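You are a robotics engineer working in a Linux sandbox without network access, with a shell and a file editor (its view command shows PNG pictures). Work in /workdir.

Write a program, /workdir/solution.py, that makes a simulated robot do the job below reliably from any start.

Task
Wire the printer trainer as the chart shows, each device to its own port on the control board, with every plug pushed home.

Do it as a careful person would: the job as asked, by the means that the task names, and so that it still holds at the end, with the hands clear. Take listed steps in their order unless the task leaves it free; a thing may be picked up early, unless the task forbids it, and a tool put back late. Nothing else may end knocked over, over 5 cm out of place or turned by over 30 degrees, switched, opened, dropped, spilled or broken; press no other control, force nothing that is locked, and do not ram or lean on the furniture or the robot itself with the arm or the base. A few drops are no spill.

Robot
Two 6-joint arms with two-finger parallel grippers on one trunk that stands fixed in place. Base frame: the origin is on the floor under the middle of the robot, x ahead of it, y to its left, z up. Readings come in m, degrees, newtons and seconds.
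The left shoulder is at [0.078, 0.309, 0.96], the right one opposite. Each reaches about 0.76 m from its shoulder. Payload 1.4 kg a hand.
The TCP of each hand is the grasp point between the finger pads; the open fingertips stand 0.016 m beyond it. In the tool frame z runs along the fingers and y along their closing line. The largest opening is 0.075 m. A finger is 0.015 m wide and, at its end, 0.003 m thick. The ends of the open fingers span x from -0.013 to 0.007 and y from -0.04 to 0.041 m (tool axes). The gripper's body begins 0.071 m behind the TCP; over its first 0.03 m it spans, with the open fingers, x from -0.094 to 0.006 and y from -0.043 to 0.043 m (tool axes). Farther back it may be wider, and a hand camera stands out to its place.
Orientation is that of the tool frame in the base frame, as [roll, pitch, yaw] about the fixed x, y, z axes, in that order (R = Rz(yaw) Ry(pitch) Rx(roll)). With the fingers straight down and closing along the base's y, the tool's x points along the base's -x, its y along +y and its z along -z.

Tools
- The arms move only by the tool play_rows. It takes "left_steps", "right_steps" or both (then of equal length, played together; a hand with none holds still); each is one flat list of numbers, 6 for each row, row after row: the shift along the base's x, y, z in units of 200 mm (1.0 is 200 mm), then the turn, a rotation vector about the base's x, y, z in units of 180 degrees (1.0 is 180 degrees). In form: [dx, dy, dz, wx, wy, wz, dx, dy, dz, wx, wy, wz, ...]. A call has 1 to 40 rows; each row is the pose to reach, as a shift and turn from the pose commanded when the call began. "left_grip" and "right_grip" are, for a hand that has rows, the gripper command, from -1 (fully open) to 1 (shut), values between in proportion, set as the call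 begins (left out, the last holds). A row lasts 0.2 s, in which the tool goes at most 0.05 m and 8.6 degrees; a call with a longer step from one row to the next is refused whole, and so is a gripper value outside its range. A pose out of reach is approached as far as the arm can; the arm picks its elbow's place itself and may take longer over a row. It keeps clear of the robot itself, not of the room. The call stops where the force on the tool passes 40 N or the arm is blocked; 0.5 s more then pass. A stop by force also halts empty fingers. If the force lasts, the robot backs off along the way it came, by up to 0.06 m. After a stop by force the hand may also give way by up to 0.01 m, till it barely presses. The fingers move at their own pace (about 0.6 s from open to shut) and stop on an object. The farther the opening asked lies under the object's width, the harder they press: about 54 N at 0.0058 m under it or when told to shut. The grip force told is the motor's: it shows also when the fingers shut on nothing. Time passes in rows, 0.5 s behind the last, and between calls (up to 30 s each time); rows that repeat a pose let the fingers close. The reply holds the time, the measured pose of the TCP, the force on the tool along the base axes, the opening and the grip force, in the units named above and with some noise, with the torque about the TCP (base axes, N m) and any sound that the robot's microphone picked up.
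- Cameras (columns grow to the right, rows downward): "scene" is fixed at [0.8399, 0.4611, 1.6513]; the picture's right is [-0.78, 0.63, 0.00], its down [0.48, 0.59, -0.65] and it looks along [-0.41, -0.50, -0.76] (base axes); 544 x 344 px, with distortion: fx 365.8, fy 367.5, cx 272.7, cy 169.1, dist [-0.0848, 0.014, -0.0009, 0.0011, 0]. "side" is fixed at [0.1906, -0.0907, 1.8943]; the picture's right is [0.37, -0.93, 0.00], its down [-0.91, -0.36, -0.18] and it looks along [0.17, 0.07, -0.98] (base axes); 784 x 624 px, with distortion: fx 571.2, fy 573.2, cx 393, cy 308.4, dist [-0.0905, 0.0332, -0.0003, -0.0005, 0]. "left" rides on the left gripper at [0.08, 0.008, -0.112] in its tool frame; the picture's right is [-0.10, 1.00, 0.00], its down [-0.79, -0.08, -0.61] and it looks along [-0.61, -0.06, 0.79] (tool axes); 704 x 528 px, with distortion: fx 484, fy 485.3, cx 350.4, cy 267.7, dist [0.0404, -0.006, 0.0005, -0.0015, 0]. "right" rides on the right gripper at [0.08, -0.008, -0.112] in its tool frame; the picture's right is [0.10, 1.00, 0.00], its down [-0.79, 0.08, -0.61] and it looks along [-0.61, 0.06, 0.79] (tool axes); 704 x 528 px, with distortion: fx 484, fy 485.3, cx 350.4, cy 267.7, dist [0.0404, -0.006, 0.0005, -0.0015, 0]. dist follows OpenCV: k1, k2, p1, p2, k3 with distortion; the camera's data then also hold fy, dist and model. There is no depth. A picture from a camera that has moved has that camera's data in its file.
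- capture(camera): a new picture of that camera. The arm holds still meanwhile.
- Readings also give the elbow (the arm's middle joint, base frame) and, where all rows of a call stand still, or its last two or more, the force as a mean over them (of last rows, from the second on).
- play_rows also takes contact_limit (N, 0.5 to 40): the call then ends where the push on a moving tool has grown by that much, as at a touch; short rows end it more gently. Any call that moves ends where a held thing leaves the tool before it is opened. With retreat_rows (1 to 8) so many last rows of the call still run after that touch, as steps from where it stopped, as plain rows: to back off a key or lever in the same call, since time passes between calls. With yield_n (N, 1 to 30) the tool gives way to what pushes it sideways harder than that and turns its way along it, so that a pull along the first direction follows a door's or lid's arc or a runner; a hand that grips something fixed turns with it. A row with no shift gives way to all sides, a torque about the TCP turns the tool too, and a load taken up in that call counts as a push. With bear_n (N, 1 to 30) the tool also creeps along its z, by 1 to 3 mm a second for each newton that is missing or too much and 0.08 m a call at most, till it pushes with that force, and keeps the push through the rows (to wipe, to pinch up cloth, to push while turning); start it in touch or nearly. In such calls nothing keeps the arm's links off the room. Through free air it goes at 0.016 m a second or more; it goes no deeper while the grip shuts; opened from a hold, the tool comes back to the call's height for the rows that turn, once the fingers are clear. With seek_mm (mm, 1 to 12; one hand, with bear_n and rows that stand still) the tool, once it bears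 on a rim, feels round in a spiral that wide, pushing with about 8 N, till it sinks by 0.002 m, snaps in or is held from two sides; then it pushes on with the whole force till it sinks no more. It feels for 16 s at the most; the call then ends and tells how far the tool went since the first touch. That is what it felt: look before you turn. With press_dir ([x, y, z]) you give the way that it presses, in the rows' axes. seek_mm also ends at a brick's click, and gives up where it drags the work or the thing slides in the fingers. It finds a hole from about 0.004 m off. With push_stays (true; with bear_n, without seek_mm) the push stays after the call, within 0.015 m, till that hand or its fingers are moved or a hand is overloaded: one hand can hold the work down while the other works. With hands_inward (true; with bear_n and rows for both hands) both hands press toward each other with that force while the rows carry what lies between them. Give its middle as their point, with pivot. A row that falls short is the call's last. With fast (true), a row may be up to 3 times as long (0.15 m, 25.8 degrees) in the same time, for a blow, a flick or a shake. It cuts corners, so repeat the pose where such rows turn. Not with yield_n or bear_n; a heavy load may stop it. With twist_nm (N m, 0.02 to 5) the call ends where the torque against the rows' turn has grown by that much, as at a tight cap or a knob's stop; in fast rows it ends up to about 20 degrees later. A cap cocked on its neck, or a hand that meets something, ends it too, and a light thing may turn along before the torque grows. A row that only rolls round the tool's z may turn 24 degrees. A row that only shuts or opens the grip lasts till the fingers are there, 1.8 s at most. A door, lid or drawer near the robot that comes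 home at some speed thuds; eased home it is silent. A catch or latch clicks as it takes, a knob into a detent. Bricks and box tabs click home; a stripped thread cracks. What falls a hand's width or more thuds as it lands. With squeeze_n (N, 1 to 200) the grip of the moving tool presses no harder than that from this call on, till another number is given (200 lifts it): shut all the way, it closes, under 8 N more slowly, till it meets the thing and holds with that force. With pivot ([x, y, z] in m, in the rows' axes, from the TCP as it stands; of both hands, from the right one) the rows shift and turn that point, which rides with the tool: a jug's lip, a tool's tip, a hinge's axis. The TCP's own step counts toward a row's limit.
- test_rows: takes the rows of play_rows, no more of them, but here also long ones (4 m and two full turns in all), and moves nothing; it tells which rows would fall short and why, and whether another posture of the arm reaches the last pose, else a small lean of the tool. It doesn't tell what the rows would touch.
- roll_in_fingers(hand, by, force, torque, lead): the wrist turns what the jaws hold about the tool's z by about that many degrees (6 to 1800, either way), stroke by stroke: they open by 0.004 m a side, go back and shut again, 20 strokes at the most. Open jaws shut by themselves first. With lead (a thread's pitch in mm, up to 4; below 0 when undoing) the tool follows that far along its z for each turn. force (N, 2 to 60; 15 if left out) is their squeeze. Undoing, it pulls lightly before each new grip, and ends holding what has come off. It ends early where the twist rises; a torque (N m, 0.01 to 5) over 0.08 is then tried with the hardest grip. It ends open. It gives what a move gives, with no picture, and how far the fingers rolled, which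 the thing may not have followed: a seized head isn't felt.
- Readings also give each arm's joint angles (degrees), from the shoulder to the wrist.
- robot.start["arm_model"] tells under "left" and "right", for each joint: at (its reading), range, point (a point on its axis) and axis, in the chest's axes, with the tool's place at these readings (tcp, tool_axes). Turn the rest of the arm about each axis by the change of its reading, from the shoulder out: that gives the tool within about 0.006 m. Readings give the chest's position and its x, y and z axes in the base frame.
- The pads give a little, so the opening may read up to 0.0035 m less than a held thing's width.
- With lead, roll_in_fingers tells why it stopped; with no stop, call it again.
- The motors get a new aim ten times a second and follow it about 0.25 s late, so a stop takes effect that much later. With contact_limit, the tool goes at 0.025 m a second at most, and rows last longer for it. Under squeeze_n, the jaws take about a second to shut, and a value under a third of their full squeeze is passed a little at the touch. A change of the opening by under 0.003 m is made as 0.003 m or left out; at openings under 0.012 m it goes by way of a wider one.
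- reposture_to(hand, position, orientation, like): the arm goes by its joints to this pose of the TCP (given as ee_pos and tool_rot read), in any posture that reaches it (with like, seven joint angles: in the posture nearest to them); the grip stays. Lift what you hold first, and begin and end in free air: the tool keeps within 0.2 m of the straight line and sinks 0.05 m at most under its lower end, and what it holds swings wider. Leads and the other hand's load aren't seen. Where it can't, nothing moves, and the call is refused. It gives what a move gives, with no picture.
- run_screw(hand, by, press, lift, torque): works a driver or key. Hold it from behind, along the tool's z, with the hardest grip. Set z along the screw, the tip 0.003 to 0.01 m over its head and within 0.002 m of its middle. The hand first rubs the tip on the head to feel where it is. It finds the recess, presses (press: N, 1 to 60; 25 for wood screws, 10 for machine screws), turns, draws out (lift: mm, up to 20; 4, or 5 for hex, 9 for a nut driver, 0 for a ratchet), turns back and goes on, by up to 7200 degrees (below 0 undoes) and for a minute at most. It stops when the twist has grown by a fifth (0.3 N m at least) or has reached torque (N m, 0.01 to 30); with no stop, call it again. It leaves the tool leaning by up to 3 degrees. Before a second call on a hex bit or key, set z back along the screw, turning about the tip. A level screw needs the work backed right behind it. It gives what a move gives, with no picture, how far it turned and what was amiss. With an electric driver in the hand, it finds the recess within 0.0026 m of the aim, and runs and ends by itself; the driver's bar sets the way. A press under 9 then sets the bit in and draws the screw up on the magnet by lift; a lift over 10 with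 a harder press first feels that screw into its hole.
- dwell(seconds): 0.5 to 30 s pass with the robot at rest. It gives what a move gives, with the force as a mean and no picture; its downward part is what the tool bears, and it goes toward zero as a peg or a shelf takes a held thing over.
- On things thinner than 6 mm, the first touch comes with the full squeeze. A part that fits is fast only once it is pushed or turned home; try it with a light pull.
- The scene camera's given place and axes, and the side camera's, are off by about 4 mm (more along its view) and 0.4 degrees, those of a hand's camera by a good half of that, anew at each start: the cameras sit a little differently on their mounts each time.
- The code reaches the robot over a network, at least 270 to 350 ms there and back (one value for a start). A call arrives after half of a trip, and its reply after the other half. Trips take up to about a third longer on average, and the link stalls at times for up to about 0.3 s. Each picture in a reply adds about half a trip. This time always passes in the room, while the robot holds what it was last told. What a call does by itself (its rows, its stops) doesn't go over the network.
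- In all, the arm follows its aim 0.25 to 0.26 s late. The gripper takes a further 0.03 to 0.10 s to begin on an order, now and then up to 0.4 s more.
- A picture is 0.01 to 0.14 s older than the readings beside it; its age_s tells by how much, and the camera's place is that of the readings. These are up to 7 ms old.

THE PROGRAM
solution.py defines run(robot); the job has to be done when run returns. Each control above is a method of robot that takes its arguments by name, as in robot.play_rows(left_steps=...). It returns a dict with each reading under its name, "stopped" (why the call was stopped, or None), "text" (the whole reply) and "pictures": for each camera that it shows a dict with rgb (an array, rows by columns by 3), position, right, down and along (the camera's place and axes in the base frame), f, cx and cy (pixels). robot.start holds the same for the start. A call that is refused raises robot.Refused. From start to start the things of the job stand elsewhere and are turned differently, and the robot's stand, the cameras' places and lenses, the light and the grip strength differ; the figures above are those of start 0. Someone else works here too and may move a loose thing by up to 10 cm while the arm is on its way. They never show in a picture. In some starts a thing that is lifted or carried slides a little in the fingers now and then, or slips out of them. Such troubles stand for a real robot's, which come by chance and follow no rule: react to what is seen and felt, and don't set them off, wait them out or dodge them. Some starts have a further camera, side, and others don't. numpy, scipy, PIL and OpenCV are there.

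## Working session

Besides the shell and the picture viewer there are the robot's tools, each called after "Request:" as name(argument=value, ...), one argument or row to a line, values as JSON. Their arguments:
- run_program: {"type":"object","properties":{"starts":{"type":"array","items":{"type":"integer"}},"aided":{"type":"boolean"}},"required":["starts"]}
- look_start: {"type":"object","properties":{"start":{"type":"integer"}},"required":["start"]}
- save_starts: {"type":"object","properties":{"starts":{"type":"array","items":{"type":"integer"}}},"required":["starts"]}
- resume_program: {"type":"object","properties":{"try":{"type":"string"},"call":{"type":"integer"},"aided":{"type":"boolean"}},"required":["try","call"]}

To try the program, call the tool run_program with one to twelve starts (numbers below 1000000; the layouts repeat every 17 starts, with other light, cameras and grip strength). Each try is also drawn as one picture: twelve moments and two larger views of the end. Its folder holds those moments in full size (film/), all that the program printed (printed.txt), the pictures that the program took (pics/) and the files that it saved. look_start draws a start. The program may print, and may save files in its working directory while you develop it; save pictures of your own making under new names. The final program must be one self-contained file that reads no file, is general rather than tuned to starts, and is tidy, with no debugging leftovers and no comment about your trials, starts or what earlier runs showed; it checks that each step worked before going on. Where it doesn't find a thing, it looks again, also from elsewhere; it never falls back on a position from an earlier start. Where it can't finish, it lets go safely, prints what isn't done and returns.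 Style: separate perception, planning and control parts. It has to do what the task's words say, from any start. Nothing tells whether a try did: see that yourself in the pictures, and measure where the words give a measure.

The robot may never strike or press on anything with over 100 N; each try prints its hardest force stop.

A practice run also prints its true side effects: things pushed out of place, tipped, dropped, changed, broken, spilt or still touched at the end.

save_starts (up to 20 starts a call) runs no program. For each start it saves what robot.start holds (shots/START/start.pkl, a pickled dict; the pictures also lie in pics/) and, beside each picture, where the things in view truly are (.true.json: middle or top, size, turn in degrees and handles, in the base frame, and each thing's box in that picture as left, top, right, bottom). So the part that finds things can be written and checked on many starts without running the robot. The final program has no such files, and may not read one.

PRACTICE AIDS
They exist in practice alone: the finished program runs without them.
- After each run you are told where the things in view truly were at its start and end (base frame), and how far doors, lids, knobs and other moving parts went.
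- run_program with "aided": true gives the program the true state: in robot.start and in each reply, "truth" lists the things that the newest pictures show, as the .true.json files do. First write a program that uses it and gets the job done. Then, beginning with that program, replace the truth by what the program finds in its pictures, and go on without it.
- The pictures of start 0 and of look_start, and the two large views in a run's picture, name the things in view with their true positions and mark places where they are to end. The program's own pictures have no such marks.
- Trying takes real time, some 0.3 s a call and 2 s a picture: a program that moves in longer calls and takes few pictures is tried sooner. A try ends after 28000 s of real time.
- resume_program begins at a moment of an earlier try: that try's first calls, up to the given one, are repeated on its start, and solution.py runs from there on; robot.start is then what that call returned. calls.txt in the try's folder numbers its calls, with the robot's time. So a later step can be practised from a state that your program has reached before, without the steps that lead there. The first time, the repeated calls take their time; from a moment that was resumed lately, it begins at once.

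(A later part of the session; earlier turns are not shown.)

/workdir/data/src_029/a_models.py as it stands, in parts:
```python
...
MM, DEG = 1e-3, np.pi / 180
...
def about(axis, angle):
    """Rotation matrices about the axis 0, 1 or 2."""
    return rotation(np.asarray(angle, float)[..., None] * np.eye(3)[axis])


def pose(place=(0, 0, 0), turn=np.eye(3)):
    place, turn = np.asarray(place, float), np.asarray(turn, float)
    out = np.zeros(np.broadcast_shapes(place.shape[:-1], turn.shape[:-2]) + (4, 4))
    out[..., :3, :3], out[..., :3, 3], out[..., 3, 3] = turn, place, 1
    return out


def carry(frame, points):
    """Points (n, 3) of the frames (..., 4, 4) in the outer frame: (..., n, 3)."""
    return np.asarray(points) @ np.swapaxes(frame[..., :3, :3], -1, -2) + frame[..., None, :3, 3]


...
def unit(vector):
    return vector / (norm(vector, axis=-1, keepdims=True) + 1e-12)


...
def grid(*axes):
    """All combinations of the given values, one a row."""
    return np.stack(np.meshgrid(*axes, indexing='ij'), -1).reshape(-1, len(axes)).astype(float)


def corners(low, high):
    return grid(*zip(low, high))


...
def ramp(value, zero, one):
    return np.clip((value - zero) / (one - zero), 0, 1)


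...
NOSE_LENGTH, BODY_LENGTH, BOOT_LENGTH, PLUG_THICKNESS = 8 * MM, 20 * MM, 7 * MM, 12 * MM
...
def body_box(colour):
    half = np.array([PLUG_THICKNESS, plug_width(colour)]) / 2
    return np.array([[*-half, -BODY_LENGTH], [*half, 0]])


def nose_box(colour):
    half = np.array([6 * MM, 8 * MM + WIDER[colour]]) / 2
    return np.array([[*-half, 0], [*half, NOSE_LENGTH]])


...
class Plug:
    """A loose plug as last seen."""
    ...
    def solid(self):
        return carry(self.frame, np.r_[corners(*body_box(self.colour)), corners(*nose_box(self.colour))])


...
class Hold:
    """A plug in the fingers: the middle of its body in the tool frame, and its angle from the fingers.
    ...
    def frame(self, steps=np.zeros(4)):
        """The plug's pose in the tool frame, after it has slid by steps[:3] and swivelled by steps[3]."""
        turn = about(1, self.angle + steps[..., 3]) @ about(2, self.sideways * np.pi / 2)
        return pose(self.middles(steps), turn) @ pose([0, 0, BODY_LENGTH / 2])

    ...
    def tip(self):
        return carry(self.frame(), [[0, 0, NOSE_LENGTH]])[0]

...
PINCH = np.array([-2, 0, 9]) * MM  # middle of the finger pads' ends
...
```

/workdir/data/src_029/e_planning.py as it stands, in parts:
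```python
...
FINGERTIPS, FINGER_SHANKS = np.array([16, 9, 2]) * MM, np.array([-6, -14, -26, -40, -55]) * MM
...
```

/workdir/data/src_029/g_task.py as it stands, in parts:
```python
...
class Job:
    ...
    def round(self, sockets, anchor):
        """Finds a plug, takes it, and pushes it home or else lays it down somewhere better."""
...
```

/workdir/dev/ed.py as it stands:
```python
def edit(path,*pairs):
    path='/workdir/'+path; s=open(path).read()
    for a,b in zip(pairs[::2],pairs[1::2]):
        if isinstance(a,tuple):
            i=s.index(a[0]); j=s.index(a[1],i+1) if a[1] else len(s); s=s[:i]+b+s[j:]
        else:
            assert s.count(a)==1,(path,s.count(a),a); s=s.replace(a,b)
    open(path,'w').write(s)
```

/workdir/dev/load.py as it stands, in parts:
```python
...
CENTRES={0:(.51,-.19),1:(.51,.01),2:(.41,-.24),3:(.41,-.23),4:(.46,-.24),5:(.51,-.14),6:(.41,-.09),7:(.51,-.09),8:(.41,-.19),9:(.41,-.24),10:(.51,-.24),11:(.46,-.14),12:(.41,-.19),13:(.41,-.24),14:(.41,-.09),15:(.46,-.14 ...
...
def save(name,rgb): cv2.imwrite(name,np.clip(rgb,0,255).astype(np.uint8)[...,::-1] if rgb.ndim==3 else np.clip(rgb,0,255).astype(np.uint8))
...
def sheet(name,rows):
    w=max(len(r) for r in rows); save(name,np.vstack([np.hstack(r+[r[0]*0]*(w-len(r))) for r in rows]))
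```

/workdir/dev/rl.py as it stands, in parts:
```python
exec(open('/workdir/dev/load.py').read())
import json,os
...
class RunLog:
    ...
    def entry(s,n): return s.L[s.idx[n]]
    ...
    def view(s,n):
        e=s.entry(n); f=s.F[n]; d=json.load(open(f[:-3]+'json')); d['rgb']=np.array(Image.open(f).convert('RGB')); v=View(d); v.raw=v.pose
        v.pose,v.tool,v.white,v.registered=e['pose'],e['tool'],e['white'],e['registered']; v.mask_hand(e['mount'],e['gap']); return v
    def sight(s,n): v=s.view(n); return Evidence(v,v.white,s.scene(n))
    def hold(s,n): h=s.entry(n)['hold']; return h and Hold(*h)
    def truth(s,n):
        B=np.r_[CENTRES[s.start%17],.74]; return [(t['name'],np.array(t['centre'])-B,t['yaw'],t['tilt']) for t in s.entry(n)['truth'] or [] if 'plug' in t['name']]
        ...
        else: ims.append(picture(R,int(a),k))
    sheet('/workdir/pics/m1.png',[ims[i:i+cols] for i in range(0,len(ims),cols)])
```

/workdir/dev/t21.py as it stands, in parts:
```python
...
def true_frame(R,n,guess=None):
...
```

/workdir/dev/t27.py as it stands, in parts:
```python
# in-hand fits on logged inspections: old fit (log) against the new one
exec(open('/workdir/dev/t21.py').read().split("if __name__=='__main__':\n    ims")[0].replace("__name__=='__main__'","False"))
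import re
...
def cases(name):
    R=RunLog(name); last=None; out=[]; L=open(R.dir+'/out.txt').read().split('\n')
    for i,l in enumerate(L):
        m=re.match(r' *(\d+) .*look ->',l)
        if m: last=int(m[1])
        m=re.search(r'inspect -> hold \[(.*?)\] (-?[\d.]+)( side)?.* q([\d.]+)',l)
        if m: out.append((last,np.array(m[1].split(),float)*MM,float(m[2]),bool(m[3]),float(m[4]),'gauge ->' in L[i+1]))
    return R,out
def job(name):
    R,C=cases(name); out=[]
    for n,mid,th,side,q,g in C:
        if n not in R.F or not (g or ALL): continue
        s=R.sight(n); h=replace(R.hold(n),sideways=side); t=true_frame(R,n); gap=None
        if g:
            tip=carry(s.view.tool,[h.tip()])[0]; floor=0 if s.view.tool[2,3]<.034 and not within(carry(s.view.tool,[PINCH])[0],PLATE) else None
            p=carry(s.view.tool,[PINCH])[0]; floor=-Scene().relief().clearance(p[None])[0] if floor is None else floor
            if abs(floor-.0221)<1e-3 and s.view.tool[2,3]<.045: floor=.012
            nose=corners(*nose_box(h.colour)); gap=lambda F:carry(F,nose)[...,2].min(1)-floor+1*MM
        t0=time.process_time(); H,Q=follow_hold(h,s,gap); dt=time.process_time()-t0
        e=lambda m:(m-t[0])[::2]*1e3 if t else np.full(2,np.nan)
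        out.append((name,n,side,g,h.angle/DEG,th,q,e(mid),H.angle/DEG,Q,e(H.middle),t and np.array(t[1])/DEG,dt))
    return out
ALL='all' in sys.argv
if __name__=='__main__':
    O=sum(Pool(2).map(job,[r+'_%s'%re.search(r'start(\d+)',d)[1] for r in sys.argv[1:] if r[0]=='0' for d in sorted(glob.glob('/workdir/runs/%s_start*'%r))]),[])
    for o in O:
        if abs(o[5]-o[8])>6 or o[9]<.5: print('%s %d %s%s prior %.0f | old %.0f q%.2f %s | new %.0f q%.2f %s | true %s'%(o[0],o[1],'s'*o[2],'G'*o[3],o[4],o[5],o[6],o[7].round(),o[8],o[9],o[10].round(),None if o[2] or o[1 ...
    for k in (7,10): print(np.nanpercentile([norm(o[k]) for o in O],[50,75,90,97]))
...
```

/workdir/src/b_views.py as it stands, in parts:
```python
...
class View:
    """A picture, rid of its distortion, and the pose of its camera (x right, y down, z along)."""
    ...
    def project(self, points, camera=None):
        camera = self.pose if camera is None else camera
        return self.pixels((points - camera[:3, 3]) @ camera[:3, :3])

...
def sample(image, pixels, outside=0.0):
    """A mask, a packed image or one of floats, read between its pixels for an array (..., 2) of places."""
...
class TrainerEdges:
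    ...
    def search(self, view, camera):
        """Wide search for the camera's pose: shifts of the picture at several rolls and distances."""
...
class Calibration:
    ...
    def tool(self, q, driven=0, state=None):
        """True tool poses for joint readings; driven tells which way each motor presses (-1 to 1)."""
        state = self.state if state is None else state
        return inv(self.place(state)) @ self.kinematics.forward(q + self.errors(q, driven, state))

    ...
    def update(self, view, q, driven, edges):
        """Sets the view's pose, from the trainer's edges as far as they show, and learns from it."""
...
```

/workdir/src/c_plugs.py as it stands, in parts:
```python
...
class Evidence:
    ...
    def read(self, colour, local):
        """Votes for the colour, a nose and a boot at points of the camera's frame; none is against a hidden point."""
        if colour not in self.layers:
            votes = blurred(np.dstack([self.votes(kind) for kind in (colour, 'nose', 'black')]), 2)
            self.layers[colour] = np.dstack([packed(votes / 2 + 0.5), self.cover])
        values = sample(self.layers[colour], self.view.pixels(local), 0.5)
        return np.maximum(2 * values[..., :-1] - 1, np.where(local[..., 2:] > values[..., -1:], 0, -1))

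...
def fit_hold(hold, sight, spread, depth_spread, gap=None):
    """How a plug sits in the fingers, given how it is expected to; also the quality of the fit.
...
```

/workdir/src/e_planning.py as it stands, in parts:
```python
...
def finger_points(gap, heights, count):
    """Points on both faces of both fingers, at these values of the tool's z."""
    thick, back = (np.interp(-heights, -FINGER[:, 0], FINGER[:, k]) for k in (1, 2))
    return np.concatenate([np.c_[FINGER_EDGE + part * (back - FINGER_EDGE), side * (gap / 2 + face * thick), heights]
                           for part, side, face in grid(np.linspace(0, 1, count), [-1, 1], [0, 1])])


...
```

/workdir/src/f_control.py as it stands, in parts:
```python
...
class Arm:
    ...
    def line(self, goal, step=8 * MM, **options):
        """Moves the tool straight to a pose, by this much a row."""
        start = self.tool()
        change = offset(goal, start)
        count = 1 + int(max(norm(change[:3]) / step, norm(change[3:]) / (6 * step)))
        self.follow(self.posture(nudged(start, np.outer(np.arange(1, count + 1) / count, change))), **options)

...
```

```bash
cd /workdir; time python3 dev/t27.py 029 2>&1 | tail -50
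```

```text
029_1 370 sG prior 34 | old 44 q0.49 [-1.  1.] | new 43 q-0.11 [-2.  2.] | true None
029_1 385 sG prior 25 | old 45 q0.36 [-2. -4.] | new 29 q-0.11 [-8.  6.] | true None
029_10 174 G prior 21 | old 31 q0.35 [ 0. -9.] | new 3 q0.26 [-11.  12.] | true [ 75. -83.]
029_10 215 G prior 26 | old 47 q0.61 [-0. -1.] | new 47 q0.07 [-3.  3.] | true [ 51. -57.]
029_10 230 G prior 16 | old 33 q0.67 [-1. -0.] | new 33 q0.11 [-1.  0.] | true [ 34. -38.]
029_10 334 sG prior -6 | old -4 q0.44 [-22.   4.] | new 32 q-0.16 [-8. 10.] | true None
029_11 70 G prior 23 | old 48 q0.62 [-5. -0.] | new 45 q0.08 [-2. -5.] | true [ 48. -50.]
029_11 85 G prior 23 | old 25 q0.71 [-5. -1.] | new 25 q0.10 [-5. -0.] | true [ 27. -31.]
029_11 134 G prior 26 | old 26 q0.69 [-2.  1.] | new 26 q0.11 [-3.  2.] | true [28. 26.]
029_11 191 G prior 26 | old 25 q0.65 [-2.  2.] | new 26 q0.08 [-3.  3.] | true [29. 25.]
029_11 323 G prior 23 | old 34 q0.69 [-2. -1.] | new 31 q0.11 [-3.  2.] | true [ 33. -35.]
029_11 363 G prior 33 | old 37 q0.72 [-0. -0.] | new 34 q0.13 [-1.  1.] | true [36. 32.]
029_12 163 sG prior 26 | old 45 q0.41 [-1. -3.] | new 45 q0.41 [-1. -3.] | true None
029_12 177 sG prior -6 | old 30 q0.36 [-7.  5.] | new 31 q0.38 [-8.  5.] | true None
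029_12 195 sG prior 31 | old 30 q0.36 [-4. -0.] | new 34 q-0.11 [-12.  14.] | true None
029_12 213 sG prior 19 | old 68 q0.36 [-2. -1.] | new 21 q0.24 [-0. 15.] | true None
029_12 227 sG prior -12 | old 47 q0.37 [-2. -2.] | new 25 q0.20 [-17.  18.] | true None
029_12 271 sG prior -6 | old 33 q0.44 [-0. -1.] | new 33 q0.43 [-0. -1.] | true None
029_12 309 sG prior 34 | old 32 q0.46 [-2.  1.] | new 32 q-0.11 [-3.  3.] | true None
029_12 356 sG prior 34 | old 31 q0.36 [-9.  6.] | new 30 q-0.17 [-5. -1.] | true None
029_2 69 G prior 16 | old 26 q0.78 [-5. -1.] | new 28 q0.24 [-4. -3.] | true [ 28. -34.]
029_2 118 G prior 27 | old 28 q0.65 [-2.  1.] | new 29 q0.06 [-3.  2.] | true [28. 26.]
029_2 226 G prior 23 | old 24 q0.83 [-4. -1.] | new 24 q0.30 [-3. -3.] | true [ 28. -30.]
029_2 285 G prior 24 | old 24 q0.86 [-1.  0.] | new 24 q0.26 [-0. -0.] | true [27. 19.]
029_2 375 G prior 21 | old 29 q0.80 [-4. -0.] | new 28 q0.26 [-4. -1.] | true [ 28. -30.]
029_2 394 G prior 27 | old 24 q0.60 [ 0. -1.] | new 25 q0.01 [-0. -0.] | true [29. 27.]
029_3 103 G prior 31 | old 34 q0.72 [-8.  5.] | new 34 q0.15 [-8.  4.] | true [33. 29.]
029_3 248 G prior 24 | old 49 q0.68 [ 0. -1.] | new 49 q0.10 [ 0. -2.] | true [ 57. -17.]
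029_3 261 G prior 26 | old 42 q0.73 [-1. -1.] | new 42 q0.15 [-0. -1.] | true [ 43. -39.]
029_3 273 G prior 24 | old 36 q0.53 [-10.  -1.] | new 36 q-0.02 [-11.   1.] | true [ 44. -44.]
029_4 362 G prior -6 | old 51 q0.39 [ 0. -3.] | new 51 q0.39 [ 0. -3.] | true [ 67. -63.]
029_5 109 G prior -6 | old -3 q0.57 [-1. -0.] | new -2 q-0.02 [-2.  1.] | true [-1. -9.]
029_5 187 G prior 34 | old 29 q0.59 [-3.  1.] | new 29 q0.03 [-2.  1.] | true [42. 26.]
029_5 402 G prior 27 | old 35 q0.45 [ 0. -7.] | new 14 q0.34 [-7. 13.] | true [ 72. -72.]
029_6 133 sG prior 32 | old 72 q0.42 [-0. -2.] | new 56 q-0.06 [-6.  4.] | true None
029_6 147 sG prior 1 | old 30 q0.45 [-10.   1.] | new 30 q-0.13 [-11.   2.] | true None
029_6 164 sG prior 30 | old 30 q0.38 [-8. -2.] | new 72 q-0.08 [-9.  9.] | true None
029_6 214 G prior 24 | old 26 q0.76 [-1. -0.] | new 28 q0.24 [-3.  3.] | true [ 27. -29.]
029_6 252 G prior 30 | old 30 q0.67 [-3.  1.] | new 29 q0.08 [-2.  0.] | true [33. 27.]
029_6 305 G prior 19 | old 44 q0.46 [-1. -1.] | new 46 q-0.06 [-3.  4.] | true [ 48. -50.]
029_6 321 G prior 23 | old 36 q0.49 [-0. -1.] | new 36 q-0.09 [ 0. -1.] | true [ 38. -42.]
029_8 216 sG prior -3 | old 32 q0.37 [-6.  6.] | new 8 q-0.16 [-16.  20.] | true None
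029_8 231 sG prior 31 | old 27 q0.43 [-5. -0.] | new 27 q-0.14 [-6.  2.] | true None
029_8 259 sG prior 27 | old 32 q0.43 [-5.  1.] | new 31 q-0.15 [-5. -0.] | true None
029_8 309 sG prior 33 | old 31 q0.43 [-4. -1.] | new 31 q-0.15 [-4. -1.] | true None
029_9 233 G prior 24 | old 27 q0.75 [-1. -1.] | new 27 q0.15 [-0. -1.] | true [ 31. -35.]
029_9 285 G prior 25 | old 27 q0.80 [-1. -0.] | new 31 q0.26 [-2.  1.] | true [ 30. -30.]
[ 1.82  4.59  9.05 10.95]
[ 3.9   9.53 14.15 23.76]
79 0.18303071973417714
real	0m11.920s
user	0m22.098s
sys	0m0.559s
```

```bash
cd /workdir; python3 - <<'E'
exec(open('dev/ed.py').read())
edit('dev/t27.py',("            tip=carry(s.view.tool,[h.tip()])","            nose=corners"),"            z=carry(s.view.tool,[Hold('black',mid,th*DEG).tip()])[0,2]-2*MM; floor=min((0,.012,.0221),key=lambda f:abs(f-z))\n")
E
time python3 dev/t27.py 029 2>&1 | tail -50
```

```text
029_1 265 G prior 23 | old 46 q0.43 [ 1. -3.] | new 46 q0.43 [ 0. -3.] | true [ 57. -61.]
029_1 284 G prior 52 | old 60 q0.46 [-0. -1.] | new 57 q0.46 [ 0. -1.] | true [ 61. -53.]
029_1 337 sG prior -6 | old 23 q0.45 [-5.  5.] | new 23 q0.45 [-5.  5.] | true None
029_1 353 sG prior 23 | old 34 q0.47 [-1. -3.] | new 34 q0.47 [-1. -3.] | true None
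029_1 370 sG prior 34 | old 44 q0.49 [-1.  1.] | new 44 q0.49 [-1.  1.] | true None
029_1 385 sG prior 25 | old 45 q0.36 [-2. -4.] | new 45 q0.36 [-2. -4.] | true None
029_10 174 G prior 21 | old 31 q0.35 [ 0. -9.] | new 32 q0.35 [ 0. -9.] | true [ 75. -83.]
029_10 334 sG prior -6 | old -4 q0.44 [-22.   4.] | new -4 q0.44 [-22.   4.] | true None
029_12 163 sG prior 26 | old 45 q0.41 [-1. -3.] | new 45 q0.41 [-1. -3.] | true None
029_12 177 sG prior -6 | old 30 q0.36 [-7.  5.] | new 31 q0.38 [-8.  5.] | true None
029_12 195 sG prior 31 | old 30 q0.36 [-4. -0.] | new 30 q0.36 [-4. -0.] | true None
029_12 213 sG prior 19 | old 68 q0.36 [-2. -1.] | new 68 q0.36 [-2. -1.] | true None
029_12 227 sG prior -12 | old 47 q0.37 [-2. -2.] | new 54 q0.39 [-2. -1.] | true None
029_12 271 sG prior -6 | old 33 q0.44 [-0. -1.] | new 33 q0.43 [-0. -1.] | true None
029_12 309 sG prior 34 | old 32 q0.46 [-2.  1.] | new 30 q0.46 [-2.  1.] | true None
029_12 356 sG prior 34 | old 31 q0.36 [-9.  6.] | new 30 q0.36 [-9.  6.] | true None
029_4 362 G prior -6 | old 51 q0.39 [ 0. -3.] | new 51 q0.39 [ 0. -3.] | true [ 67. -63.]
029_5 402 G prior 27 | old 35 q0.45 [ 0. -7.] | new 35 q0.44 [ 0. -7.] | true [ 72. -72.]
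029_6 133 sG prior 32 | old 72 q0.42 [-0. -2.] | new 72 q0.41 [-0. -2.] | true None
029_6 147 sG prior 1 | old 30 q0.45 [-10.   1.] | new 30 q0.45 [-10.   1.] | true None
029_6 164 sG prior 30 | old 30 q0.38 [-8. -2.] | new 30 q0.38 [-8. -2.] | true None
029_6 305 G prior 19 | old 44 q0.46 [-1. -1.] | new 44 q0.46 [-0. -1.] | true [ 48. -50.]
029_6 321 G prior 23 | old 36 q0.49 [-0. -1.] | new 36 q0.49 [ 0. -1.] | true [ 38. -42.]
029_8 216 sG prior -3 | old 32 q0.37 [-6.  6.] | new 32 q0.37 [-6.  6.] | true None
029_8 231 sG prior 31 | old 27 q0.43 [-5. -0.] | new 26 q0.43 [-5. -0.] | true None
029_8 259 sG prior 27 | old 32 q0.43 [-5.  1.] | new 31 q0.43 [-5.  1.] | true None
029_8 309 sG prior 33 | old 31 q0.43 [-4. -1.] | new 31 q0.43 [-4. -1.] | true None
[ 1.82  4.59  9.05 10.95]
[ 1.79  4.61  9.2  10.94]
79 0.17693961615189874
real	0m11.336s
user	0m21.277s
sys	0m0.508s
```

```bash
cd /workdir; cat > dev/t28.py <<'E'
exec(open('/workdir/dev/t27.py').read().split("ALL='all'")[0])
def job(name):
    R,C=cases(name); out=[]
    for n,mid,th,side,q,g in C:
        if n not in R.F or not g or not(side or q<.55): continue
        s=R.sight(n); h=replace(R.hold(n),sideways=side); t=true_frame(R,n)
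        H,Q=fit_hold(h,s,[7*MM,.7*MM,7*MM,35*DEG],8*MM)
        low=carry(s.view.tool@H.frame(),Plug('black',np.eye(4)).solid())[:,2].min(); fl=carry(s.view.tool,finger_points(.011,FINGERTIPS,4))[:,2].min()
        tl=carry(s.view.tool@Hold('black',t[0],H.angle,side).frame(),Plug('black',np.eye(4)).solid())[:,2].min() if t else np.nan
        print(name,n,'s'*side,'old %.0f q%.2f'%(th,q),'free %.0f q%.2f'%(H.angle/DEG,Q),t and ((H.middle-t[0])[::2]*1e3).round(),'low %.0f true low %.0f fingers %.0f oldtip %.0f'%(low*1e3,tl*1e3,fl*1e3,carry(s.view.tool,[Hold('black',mid,th*DEG).tip()])[0,2]*1e3),'reg' if R.entry(n)['registered'] else 'UNREG',None if side or not t else (np.array(t[1])/DEG).round())
for s in (0,1,3,4,5,6,8,10,12): job('029_%d'%s)
E
python3 dev/t28.py
```

```text
029_0 157 s old 18 q0.55 free 20 q0.57 [-3.  2.] low -3 true low -1 fingers 23 oldtip 1 reg None
029_1 265  old 46 q0.43 free 46 q0.50 [-3.  2.] low 6 true low 8 fingers 19 oldtip 13 reg [ 57. -61.]
029_1 284  old 60 q0.46 free 57 q0.46 [ 0. -2.] low 12 true low 10 fingers 18 oldtip 14 reg [ 61. -53.]
029_1 337 s old 23 q0.45 free 29 q0.45 [-4.  2.] low 15 true low 16 fingers 36 oldtip 13 reg None
029_1 353 s old 34 q0.47 free 37 q0.50 [-4.  3.] low 6 true low 8 fingers 25 oldtip 14 reg None
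029_1 370 s old 44 q0.49 free 28 q0.49 [-2. -1.] low 14 true low 11 fingers 28 oldtip 12 reg None
029_1 385 s old 45 q0.36 free 30 q0.41 [-7.  4.] low 3 true low 6 fingers 23 oldtip 15 reg None
029_3 273  old 36 q0.53 free 36 q0.55 [-11.   0.] low 9 true low 10 fingers 27 oldtip 13 reg [ 44. -44.]
029_4 313 s old 35 q0.64 free 35 q0.66 [-3.  3.] low -4 true low -1 fingers 18 oldtip 3 reg None
029_4 362  old 51 q0.39 free 20 q0.64 [-7.  9.] low -17 true low -8 fingers 4 oldtip 1 reg [ 67. -63.]
029_5 402  old 35 q0.45 free 28 q0.47 [-6.  5.] low -3 true low 3 fingers 15 oldtip 13 reg [ 72. -72.]
029_6 133 s old 72 q0.42 free 71 q0.46 [-7.  7.] low 4 true low 9 fingers 20 oldtip 16 reg None
029_6 147 s old 30 q0.45 free 30 q0.44 [-10.   1.] low 11 true low 11 fingers 26 oldtip 14 reg None
029_6 164 s old 30 q0.38 free 73 q0.45 [-8.  7.] low 5 true low 9 fingers 18 oldtip 13 reg None
029_6 305  old 44 q0.46 free 46 q0.50 [-2.  3.] low 8 true low 11 fingers 25 oldtip 13 reg [ 48. -50.]
029_6 321  old 36 q0.49 free 36 q0.49 [ 1. -2.] low 12 true low 10 fingers 27 oldtip 13 reg [ 38. -42.]
029_8 216 s old 32 q0.37 free 32 q0.35 [-6.  6.] low -1 true low 4 fingers 21 oldtip 2 reg None
029_8 231 s old 27 q0.43 free 27 q0.43 [-6.  1.] low 10 true low 8 fingers 21 oldtip 12 reg None
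029_8 259 s old 32 q0.43 free 31 q0.43 [-4. -0.] low 12 true low 10 fingers 23 oldtip 12 reg None
029_8 309 s old 31 q0.43 free 31 q0.43 [-4. -2.] low 11 true low 8 fingers 20 oldtip 12 reg None
029_10 174  old 31 q0.35 free 17 q0.43 [-10.   0.] low 0 true low 1 fingers 15 oldtip 13 reg [ 75. -83.]
029_10 334 s old -4 q0.44 free -2 q0.45 [-17.  -0.] low 16 true low 15 fingers 32 oldtip 12 reg None
029_12 163 s old 45 q0.41 free 35 q0.47 [-5.  4.] low -10 true low -5 fingers 11 oldtip 3 reg None
029_12 177 s old 30 q0.36 free 31 q0.38 [-7.  4.] low 1 true low 5 fingers 16 oldtip 3 reg None
029_12 195 s old 30 q0.36 free 45 q0.41 [-9. 11.] low 3 true low 9 fingers 20 oldtip 12 reg None
029_12 213 s old 68 q0.36 free 71 q0.43 [-6.  6.] low 5 true low 11 fingers 15 oldtip 16 reg None
029_12 227 s old 47 q0.37 free 45 q0.40 [-5.  2.] low 7 true low 9 fingers 16 oldtip 16 reg None
029_12 271 s old 33 q0.44 free 20 q0.52 [-6.  7.] low -10 true low -3 fingers 14 oldtip 3 reg None
029_12 309 s old 32 q0.46 free 32 q0.46 [-2.  1.] low 11 true low 11 fingers 22 oldtip 12 reg None
029_12 356 s old 31 q0.36 free 30 q0.42 [-4. -2.] low 15 true low 10 fingers 22 oldtip 12 reg None
```

```bash
cd /workdir; python3 - <<'E'
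exec(open('/workdir/dev/rl.py').read().split("if __name__")[0])
for name,n in (('029_1',337),('029_0',157),('029_0',102)):
    R=RunLog(name)
    if n not in R.idx: n=min(R.idx,key=lambda k:abs(k-n))
    p=carry(R.entry(n)['tool'],[PINCH])[0]+np.r_[CENTRES[R.start%17],.74]
    print(min([t for t in R.entry(n)['truth'] if 'plug' in t['name']],key=lambda t:norm(t['centre']-p)))
E
ls -d runs/02[0-9]_start* | wc -l; du -sh runs
```

```text
{'name': 'black plug', 'centre': [0.487, -0.123, 0.775], 'size': [0.017, 0.012, 0.035], 'yaw': -1.0, 'tilt': 61, 'foot_top_z': [0.759, 0.791]}
{'name': 'black plug', 'centre': [0.391, 0.033, 0.758], 'size': [0.017, 0.012, 0.035], 'yaw': -90.0, 'tilt': 22, 'foot_top_z': [0.738, 0.777]}
{'name': 'black plug', 'centre': [0.399, 0.036, 0.756], 'size': [0.017, 0.012, 0.035], 'yaw': 180.0, 'tilt': 27, 'foot_top_z': [0.738, 0.775]}
67
3.3G	runs
```

```bash
cd /workdir; cat > dev/mkhold.py <<'E'
# labelled in-hand crops -> data/holds_RUN.pkl
exec(open('/workdir/dev/t27.py').read().split("def job(name)")[0])
def true_hold(R,n,guess):
    e=R.entry(n); T=e['tool']; p=carry(T,[PINCH])[0]; tr=R.truth(n)
    if not tr: return None
    name,c,yaw,tilt=min(tr,key=lambda t:norm(t[1]-p))
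    if norm(c-p)>.025: return None
    down=-T[2,:3]; mid=np.arctan2(down[0],down[2]); k=np.cos(tilt*DEG)/np.hypot(down[0],down[2])
    d=np.arccos(min(k,1)); th=mid+d if guess>mid-10*DEG else mid-d
    return carry(inv(T),[c])[0]+.5*MM*np.array([np.sin(th),0,np.cos(th)])*-1,th,d>14*DEG and abs(down[1])<.25 or d>30*DEG
def job(name):
    try: R,C=cases(name)
    except Exception as x: print(name,x); return []
    out=[]
    for n,mid,th,side,q,g in C:
        if n not in R.F or n not in R.idx: continue
        v=R.view(n); h=replace(R.hold(n),sideways=side); t=true_hold(R,n,th*DEG)
        if t is None: continue
        c=v.project(carry(v.tool,[[0,0,12*MM]]))[0].astype(int)-[70,130]
        v.rgb=v.rgb[c[1]:c[1]+260,c[0]:c[0]+140].copy(); v.clear=None; v.lens[:2,2]-=c
        z=carry(v.tool,[Hold('black',mid,th*DEG).tip()])[0,2]-2*MM
        out.append(dict(name=name,n=n,view=v.__dict__,prior=(h.colour,h.middle,h.angle,side),old=(mid,th*DEG,q),true=t,floor=min((0,.012,.0221),key=lambda f:abs(f-z)) if g else None,reg=R.entry(n)['registered'],stack=R.entry(n)['stack']))
    return out
if __name__=='__main__':
    for r in sys.argv[1:]:
        O=sum(Pool(2).map(job,[r+'_%s'%re.search(r'start(\d+)',d)[1] for d in sorted(glob.glob('/workdir/runs/%s_start*'%r))]),[]); pickle.dump(O,open('data/holds_%s.pkl'%r,'wb')); print(r,len(O),sum(o['true'][2] for o in O),sum(o['prior'][3] for o in O))
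E
time python3 dev/mkhold.py 026 027 028 029 2>&1 | tail
```

```text
026 144 124 34
027_4 [Errno 2] No such file or directory: '/workdir/runs/027_start4/log.pkl'
027_10 [Errno 2] No such file or directory: '/workdir/runs/027_start10/log.pkl'
027 76 64 1
028 248 235 65
029 261 241 61
real	0m9.986s
user	0m17.411s
sys	0m0.675s
```

```bash
cd /workdir; cat > dev/t29.py <<'E'
exec(open('/workdir/dev/load.py').read())
O=sum([pickle.load(open(f,'rb')) for f in sorted(glob.glob('/workdir/data/holds_*.pkl'))],[])
def mkview(o): v=View.__new__(View); v.__dict__.update(o['view']); return v
def rect(o,k=.15):
    v=mkview(o); eye=carry(inv(v.tool),[v.pose[:3,3]])[0]; ray=unit((PINCH-eye)*[1,0,1]); ac=np.cross([0,1,0],-ray)*-1
    ac*=np.sign(ac[0]); g=grid(np.arange(28,-26,-k),np.arange(-11,11,k))*MM
    P=PINCH+g[:,:1]*ac+g[:,1:]*[0,1,0]
    return sample(v.rgb.astype(np.float32),v.project(carry(v.tool,P))).reshape(-1,len(np.arange(-11,11,k)),3)/v.white,eye,ray,ac
if __name__=='__main__' and sys.argv[0].endswith('t29.py'):
    rows=[]
    for side in (False,True):
        C=sorted([o for o in O if o['prior'][3]==side and o['true'][2] and o['reg']],key=lambda o:o['true'][1]); C=[C[int(i)] for i in np.linspace(1,len(C)-2,10)]; ims=[]
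        for o in C:
            im,eye,ray,ac=rect(o); im=(255*np.clip(im*.9,0,1)**.5).astype(np.uint8).copy(); H=Hold('black',o['true'][0],o['true'][1],side)
            P=carry(H.frame(),np.r_[corners(*body_box('black')),corners(*nose_box('black'))])-eye; s=(P@ac)/(P@ray)*((PINCH-eye)@ray)
            for i,x in enumerate(s): cv2.line(im,(0 if i<8 else 135,int((28-x*1e3)/.15)),(10 if i<8 else 146,int((28-x*1e3)/.15)),(255,0,0),1)
            cv2.putText(im,'%.0f %s'%(o['true'][1]/DEG,o['name']),(3,14),0,.45,(255,255,0),1); ims.append(im)
        rows.append(ims)
    sheet('/workdir/pics/m1.png',rows)
E
python3 dev/t29.py
```

```text
(no output)
```

View /workdir/pics/m1.png

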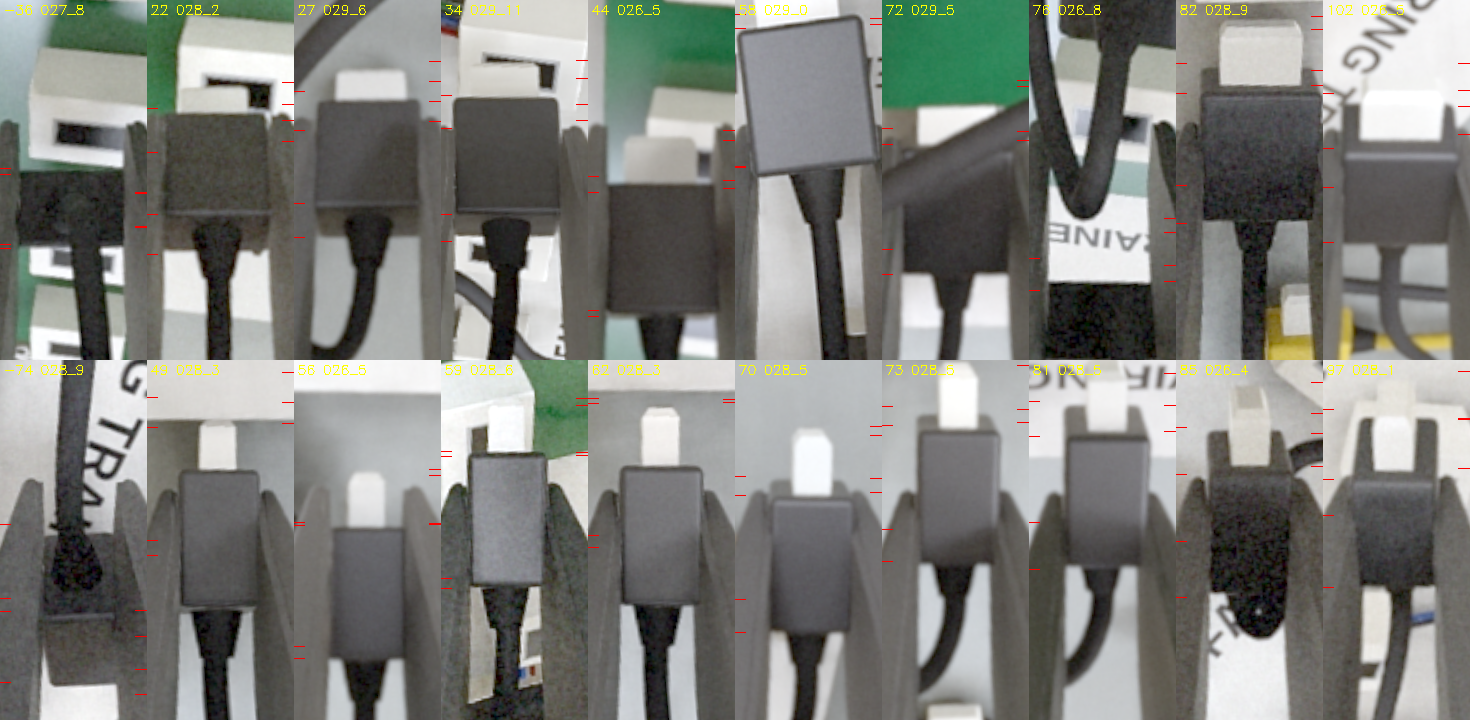

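```bash
cd /workdir; cat > dev/prof.py <<'E'
class HeldPicture:
    """The picture of a held plug, squared up to the fingers: rows run along them, columns across."""
    STEP, REACH = 0.2 * MM, np.array([40, 14]) * MM

    def __init__(self, view, white):
        self.eye = carry(inv(view.tool), [view.pose[:3, 3]])[0]
        self.ray = unit((PINCH - self.eye) * [1, 0, 1])
        self.axes = np.array([np.cross([0, 1, 0], self.ray), [0, 1, 0]])
        along, across = (np.arange(-reach, reach, self.STEP) for reach in self.REACH)
        points = carry(view.tool, PINCH + grid(along, across) @ self.axes)
        image = sample(view.rgb.astype(np.float32), view.project(points)).reshape(len(along), -1, 3) / white
        image = np.log(image.astype(np.float32) + FLOOR)
        down = np.gradient(cv2.GaussianBlur(image, (0, 0), 3.0, sigmaY=1.2), axis=0)
        aside = np.gradient(cv2.GaussianBlur(image, (0, 0), 1.2, sigmaY=6), axis=1)
        steps = np.log1p(np.array([norm(down, axis=-1), norm(aside, axis=-1), np.maximum(down.max(-1), 0)]) / SOFT) / 3
        pale = cv2.GaussianBlur(image.min(-1), (0, 0), 2)
        self.maps = np.dstack([*steps, np.cumsum(steps[0], 0) * self.STEP / MM / 10, ramp(pale, -1.2, -0.6).astype(np.float32)]).astype(np.float32)

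    def features(self, hold, frames):
        """"""
        body, nose = body_box(hold.colour), nose_box(hold.colour)
        plane, side = (1, 0) if hold.sideways else (0, 1)
        frames = frames @ pose(turn=about(2, -hold.sideways * np.pi / 2))
        a, b, r, c = body[1, plane], nose[1, plane], RAD, CHAM
        points = np.array([[a - r, 0, -r], [r - a, 0, -r], [a - r, 0, r - BODY_LENGTH], [r - a, 0, r - BODY_LENGTH],
                           [b - c, 0, NOSE_LENGTH - c], [c - b, 0, NOSE_LENGTH - c], [b, 0, 0], [b, 0, NOSE_LENGTH / 2],[a,0,-4*MM],[a,0,-12*MM]])
        local = carry(frames, points) - self.eye
        scale = ((PINCH - self.eye) @ self.ray) / (local @ self.ray)
        s = (local @ self.axes[0] * scale).T; y = (local[..., 1] * scale).T + self.eye[1]; k = scale.T
        def at(layer, s, i, offsets):
            u = y[i][:, None] + k[i][:, None] * np.array(offsets)
            px = (np.stack([u, s[:, None] + 0 * u], -1) + self.REACH[::-1]) / self.STEP
            return sample(self.maps[..., layer], px).mean(1)
        wide, slim = body[1, side], nose[1, side]
        sh = np.array([-1, 1]) * (wide + max(slim, 3.6 * MM)) / 2; mid = np.array([-1, 1]) * (slim - 2 * MM); both = np.r_[sh, mid]
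        r += DIL
        front, rear = np.maximum(s[0], s[1]) + r, np.minimum(s[2], s[3]) - r
        tip, bound = np.maximum(s[4], s[5]) + c, np.maximum(s[0] + r, s[6])
        nf, nr = s[0] + r * 0.8, s[2] - r * 0.8
        m = 1.2 * MM
        def rough(hi, lo, i, offsets): return np.maximum(at(3, hi - m, i, offsets) - at(3, lo + m, i, offsets), 0) - BASE*np.maximum(hi-lo-2*m,0)*100
        showf, showr = ramp(front - nf, 1 * MM, 2.5 * MM), ramp(nr - rear, 1 * MM, 2.5 * MM)
        return np.stack([at(0, tip, 4, mid), at(2, bound, 0, mid), at(0, front, 0, sh), at(0, rear, 3, sh),
                         showf * at(0, nf, 0, both), showf, showr * at(0, nr, 2, both), showr, (1-showr)*at(0,nr,2,mid),
                         rough(nf, nr, 8, both), rough(front, nf, 1, sh), rough(nr, rear, 3, sh), rough(tip, bound, 7, mid),
                         at(1, (tip + bound) / 2, 7, [-slim, slim]), at(1, nf - 3 * MM, 8, [-wide, wide]), at(1, nr + 4 * MM, 9, [-wide, wide]),
                         at(4, (tip + bound) / 2, 7, mid), at(4, bound - 1.2 * MM, 0, both), at(4, rear + 1.2 * MM, 3, sh), at(4,front-1.2*MM,1,sh)], -1)
NAMES='tip bound front rear nf showf nr showr nr0 Rtop Rfront Rrear Rnose Snose Sfront Srear Wnose Wbound Wrear Wfront'.split()
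FLOOR,SOFT,RAD,CHAM,DIL,BASE=0.06,0.012,1.1*MM,0.9*MM,0.0,0.15
E
cat > dev/t30.py <<'E'
exec(open('/workdir/dev/t29.py').read().split("if __name__")[0]); exec(open('/workdir/dev/prof.py').read())
for a in sys.argv[1:]: exec(a)
from multiprocessing import Pool
from scipy.optimize import minimize
from scipy.special import logsumexp
cv2.setNumThreads(1)
W0=np.array([1,2,1,1,1,-.3,1,-.3,.3,-1,-1,-1,-1,.5,.5,.3,1,-1,-1,-1.])
import os
if os.path.exists('data/w.npy'): W0=np.load('data/w.npy')
TH=np.arange(-6,112,2.)*DEG
def job(o):
    v=mkview(o); P=HeldPicture(v,v.white); side=o['prior'][3]
    d=np.clip((o['true'][0]-PINCH)@P.ray,-12*MM,12*MM); s0=(o['true'][0]-PINCH)@P.axes[0]
    G=grid(TH,s0+np.arange(-9,9.1,.35)*MM,np.arange(-1.5,1.6,.6)*MM)
    mid=PINCH+d*P.ray+G[:,1:]@P.axes; H=Hold('black',None,0,side)
    F=P.features(H,pose(mid,about(1,G[:,0])@about(2,side*np.pi/2))@pose([0,0,BODY_LENGTH/2])).reshape(len(TH),-1,len(W0)).astype(np.float32)
    k=np.argsort(-(F@W0),1)[:,:25]; return np.take_along_axis(F,k[...,None],1)
C=[o for o in O if o['true'][2] and 0<o['true'][1]<108*DEG and norm(o['true'][0]-PINCH)<16*MM]
F=np.array(Pool(2).map(job,C)); T=np.array([o['true'][1] for o in C]); side=np.array([o['prior'][3] for o in C])
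lab=np.log(np.exp(-.5*((TH-T[:,None])/(3*DEG))**2)+.003)
def loss(w):
    S=F@w.astype(np.float32); A=S+lab[...,None]; la,ls=logsumexp(A,(1,2)),logsumexp(S,(1,2))
    g=np.einsum('nts,ntsf->f',np.exp(S-ls[:,None,None])-np.exp(A-la[:,None,None]),F)
    return (ls-la).sum()+.05*((w-W0*np.abs(w).mean()/np.abs(W0).mean())**2).sum()*0+.02*(w@w),g+.04*w
def report(w,tag):
    e=(TH[(F@w).max(2).argmax(1)]-T)/DEG
    print(tag,' | '.join('%s%d-%d n%d med %.1f p90 %.0f bad %d'%('s'*s,a,b,m.sum(),np.median(e[m]),np.percentile(abs(e[m]),90),(abs(e[m])>12).sum()) for s in (0,1) for a,b in ((0,40),(40,70),(70,110)) for m in [(side==s)&(T>a*DEG)&(T<=b*DEG)] if m.any()))
e=np.array([o['old'][1] for o in C])/DEG-T/DEG; print('old bad',(abs(e)>12).sum(),'of',len(e))
report(W0,'w0'); r=minimize(loss,W0*(1 if os.path.exists('data/w.npy') else 4),jac=True,method='L-BFGS-B',options=dict(maxiter=40)); report(r.x,'w'); print(r.fun/len(C),dict(zip(NAMES,r.x.round(1).tolist()))); np.save('data/w.npy',r.x)
E
rm -f data/w.npy; time python3 dev/t30.py
```

```text
old bad 128 of 624
w0 0-40 n185 med -3.1 p90 8 bad 11 | 40-70 n111 med -0.2 p90 12 bad 11 | 70-110 n203 med -1.5 p90 5 bad 12 | s0-40 n8 med -1.8 p90 19 bad 2 | s40-70 n60 med -0.4 p90 17 bad 10 | s70-110 n57 med -1.4 p90 19 bad 7
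w 0-40 n185 med -2.7 p90 8 bad 9 | 40-70 n111 med -0.2 p90 8 bad 6 | 70-110 n203 med -1.0 p90 4 bad 5 | s0-40 n8 med -1.8 p90 45 bad 3 | s40-70 n60 med 0.4 p90 14 bad 10 | s70-110 n57 med -1.4 p90 5 bad 3
0.7248932830422752 {'tip': 6.8, 'bound': 15.2, 'front': 7.8, 'rear': 3.1, 'nf': 2.5, 'showf': 2.8, 'nr': 7.3, 'showr': 2.8, 'nr0': 9.5, 'Rtop': 1.9, 'Rfront': -0.3, 'Rrear': -11.5, 'Rnose': -14.0, 'Snose': 5.6, 'Sfront': -3.3, 'Srear': 2.7, 'Wnose': 10.5, 'Wbound': 1.8, 'Wrear': -12.4, 'Wfront': -1.8}
real	0m17.732s
user	0m33.207s
sys	0m1.022s
```

```bash
cd /workdir; cat >> dev/t30.py <<'E'
est=TH[(F@r.x).max(2).argmax(1)]; sc=(F@r.x).max((1,2)); bad=np.flatnonzero(abs(est-T)>12*DEG); ims=[]
print('score ok',np.percentile(np.delete(sc,bad),[1,5,25,50,90]).round(1),'bad',np.sort(sc[bad]).round())
for i in bad[:40]:
    o=C[i]; im=rect(o,.2)[0]; im=(255*np.clip(im*.9,0,1)**.5).astype(np.uint8).copy()
    cv2.putText(im,'t%.0f e%.0f %.0f'%(T[i]/DEG,est[i]/DEG,sc[i]),(2,12),0,.42,(255,0,0),1); cv2.putText(im,'%s %d'%(o['name'],o['n']),(2,265),0,.4,(255,255,0),1); ims.append(im)
sheet('/workdir/pics/m1.png',[ims[i:i+13] for i in range(0,len(ims),13)])
E
python3 dev/t30.py | tail -3
```

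```text
w 0-40 n185 med -2.6 p90 8 bad 9 | 40-70 n111 med -0.2 p90 8 bad 5 | 70-110 n203 med -1.0 p90 4 bad 5 | s0-40 n8 med -1.8 p90 45 bad 3 | s40-70 n60 med 0.3 p90 13 bad 9 | s70-110 n57 med -1.4 p90 5 bad 3
0.7228822216067357 {'tip': 6.7, 'bound': 14.7, 'front': 7.7, 'rear': 3.0, 'nf': 2.8, 'showf': 2.6, 'nr': 7.1, 'showr': 3.1, 'nr0': 9.6, 'Rtop': 2.3, 'Rfront': -0.5, 'Rrear': -11.6, 'Rnose': -14.2, 'Snose': 5.7, 'Sfront': -3.3, 'Srear': 2.6, 'Wnose': 10.6, 'Wbound': 2.7, 'Wrear': -12.5, 'Wfront': -2.0}
score ok [44.5 52.1 56.6 59.  63.9] bad [35. 39. 40. 40. 44. 44. 47. 47. 48. 48. 49. 49. 49. 49. 50. 51. 51. 51. 52. 53. 53. 53. 53. 54. 55. 55. 56. 56. 57. 57. 57. 58. 58. 61.]
```

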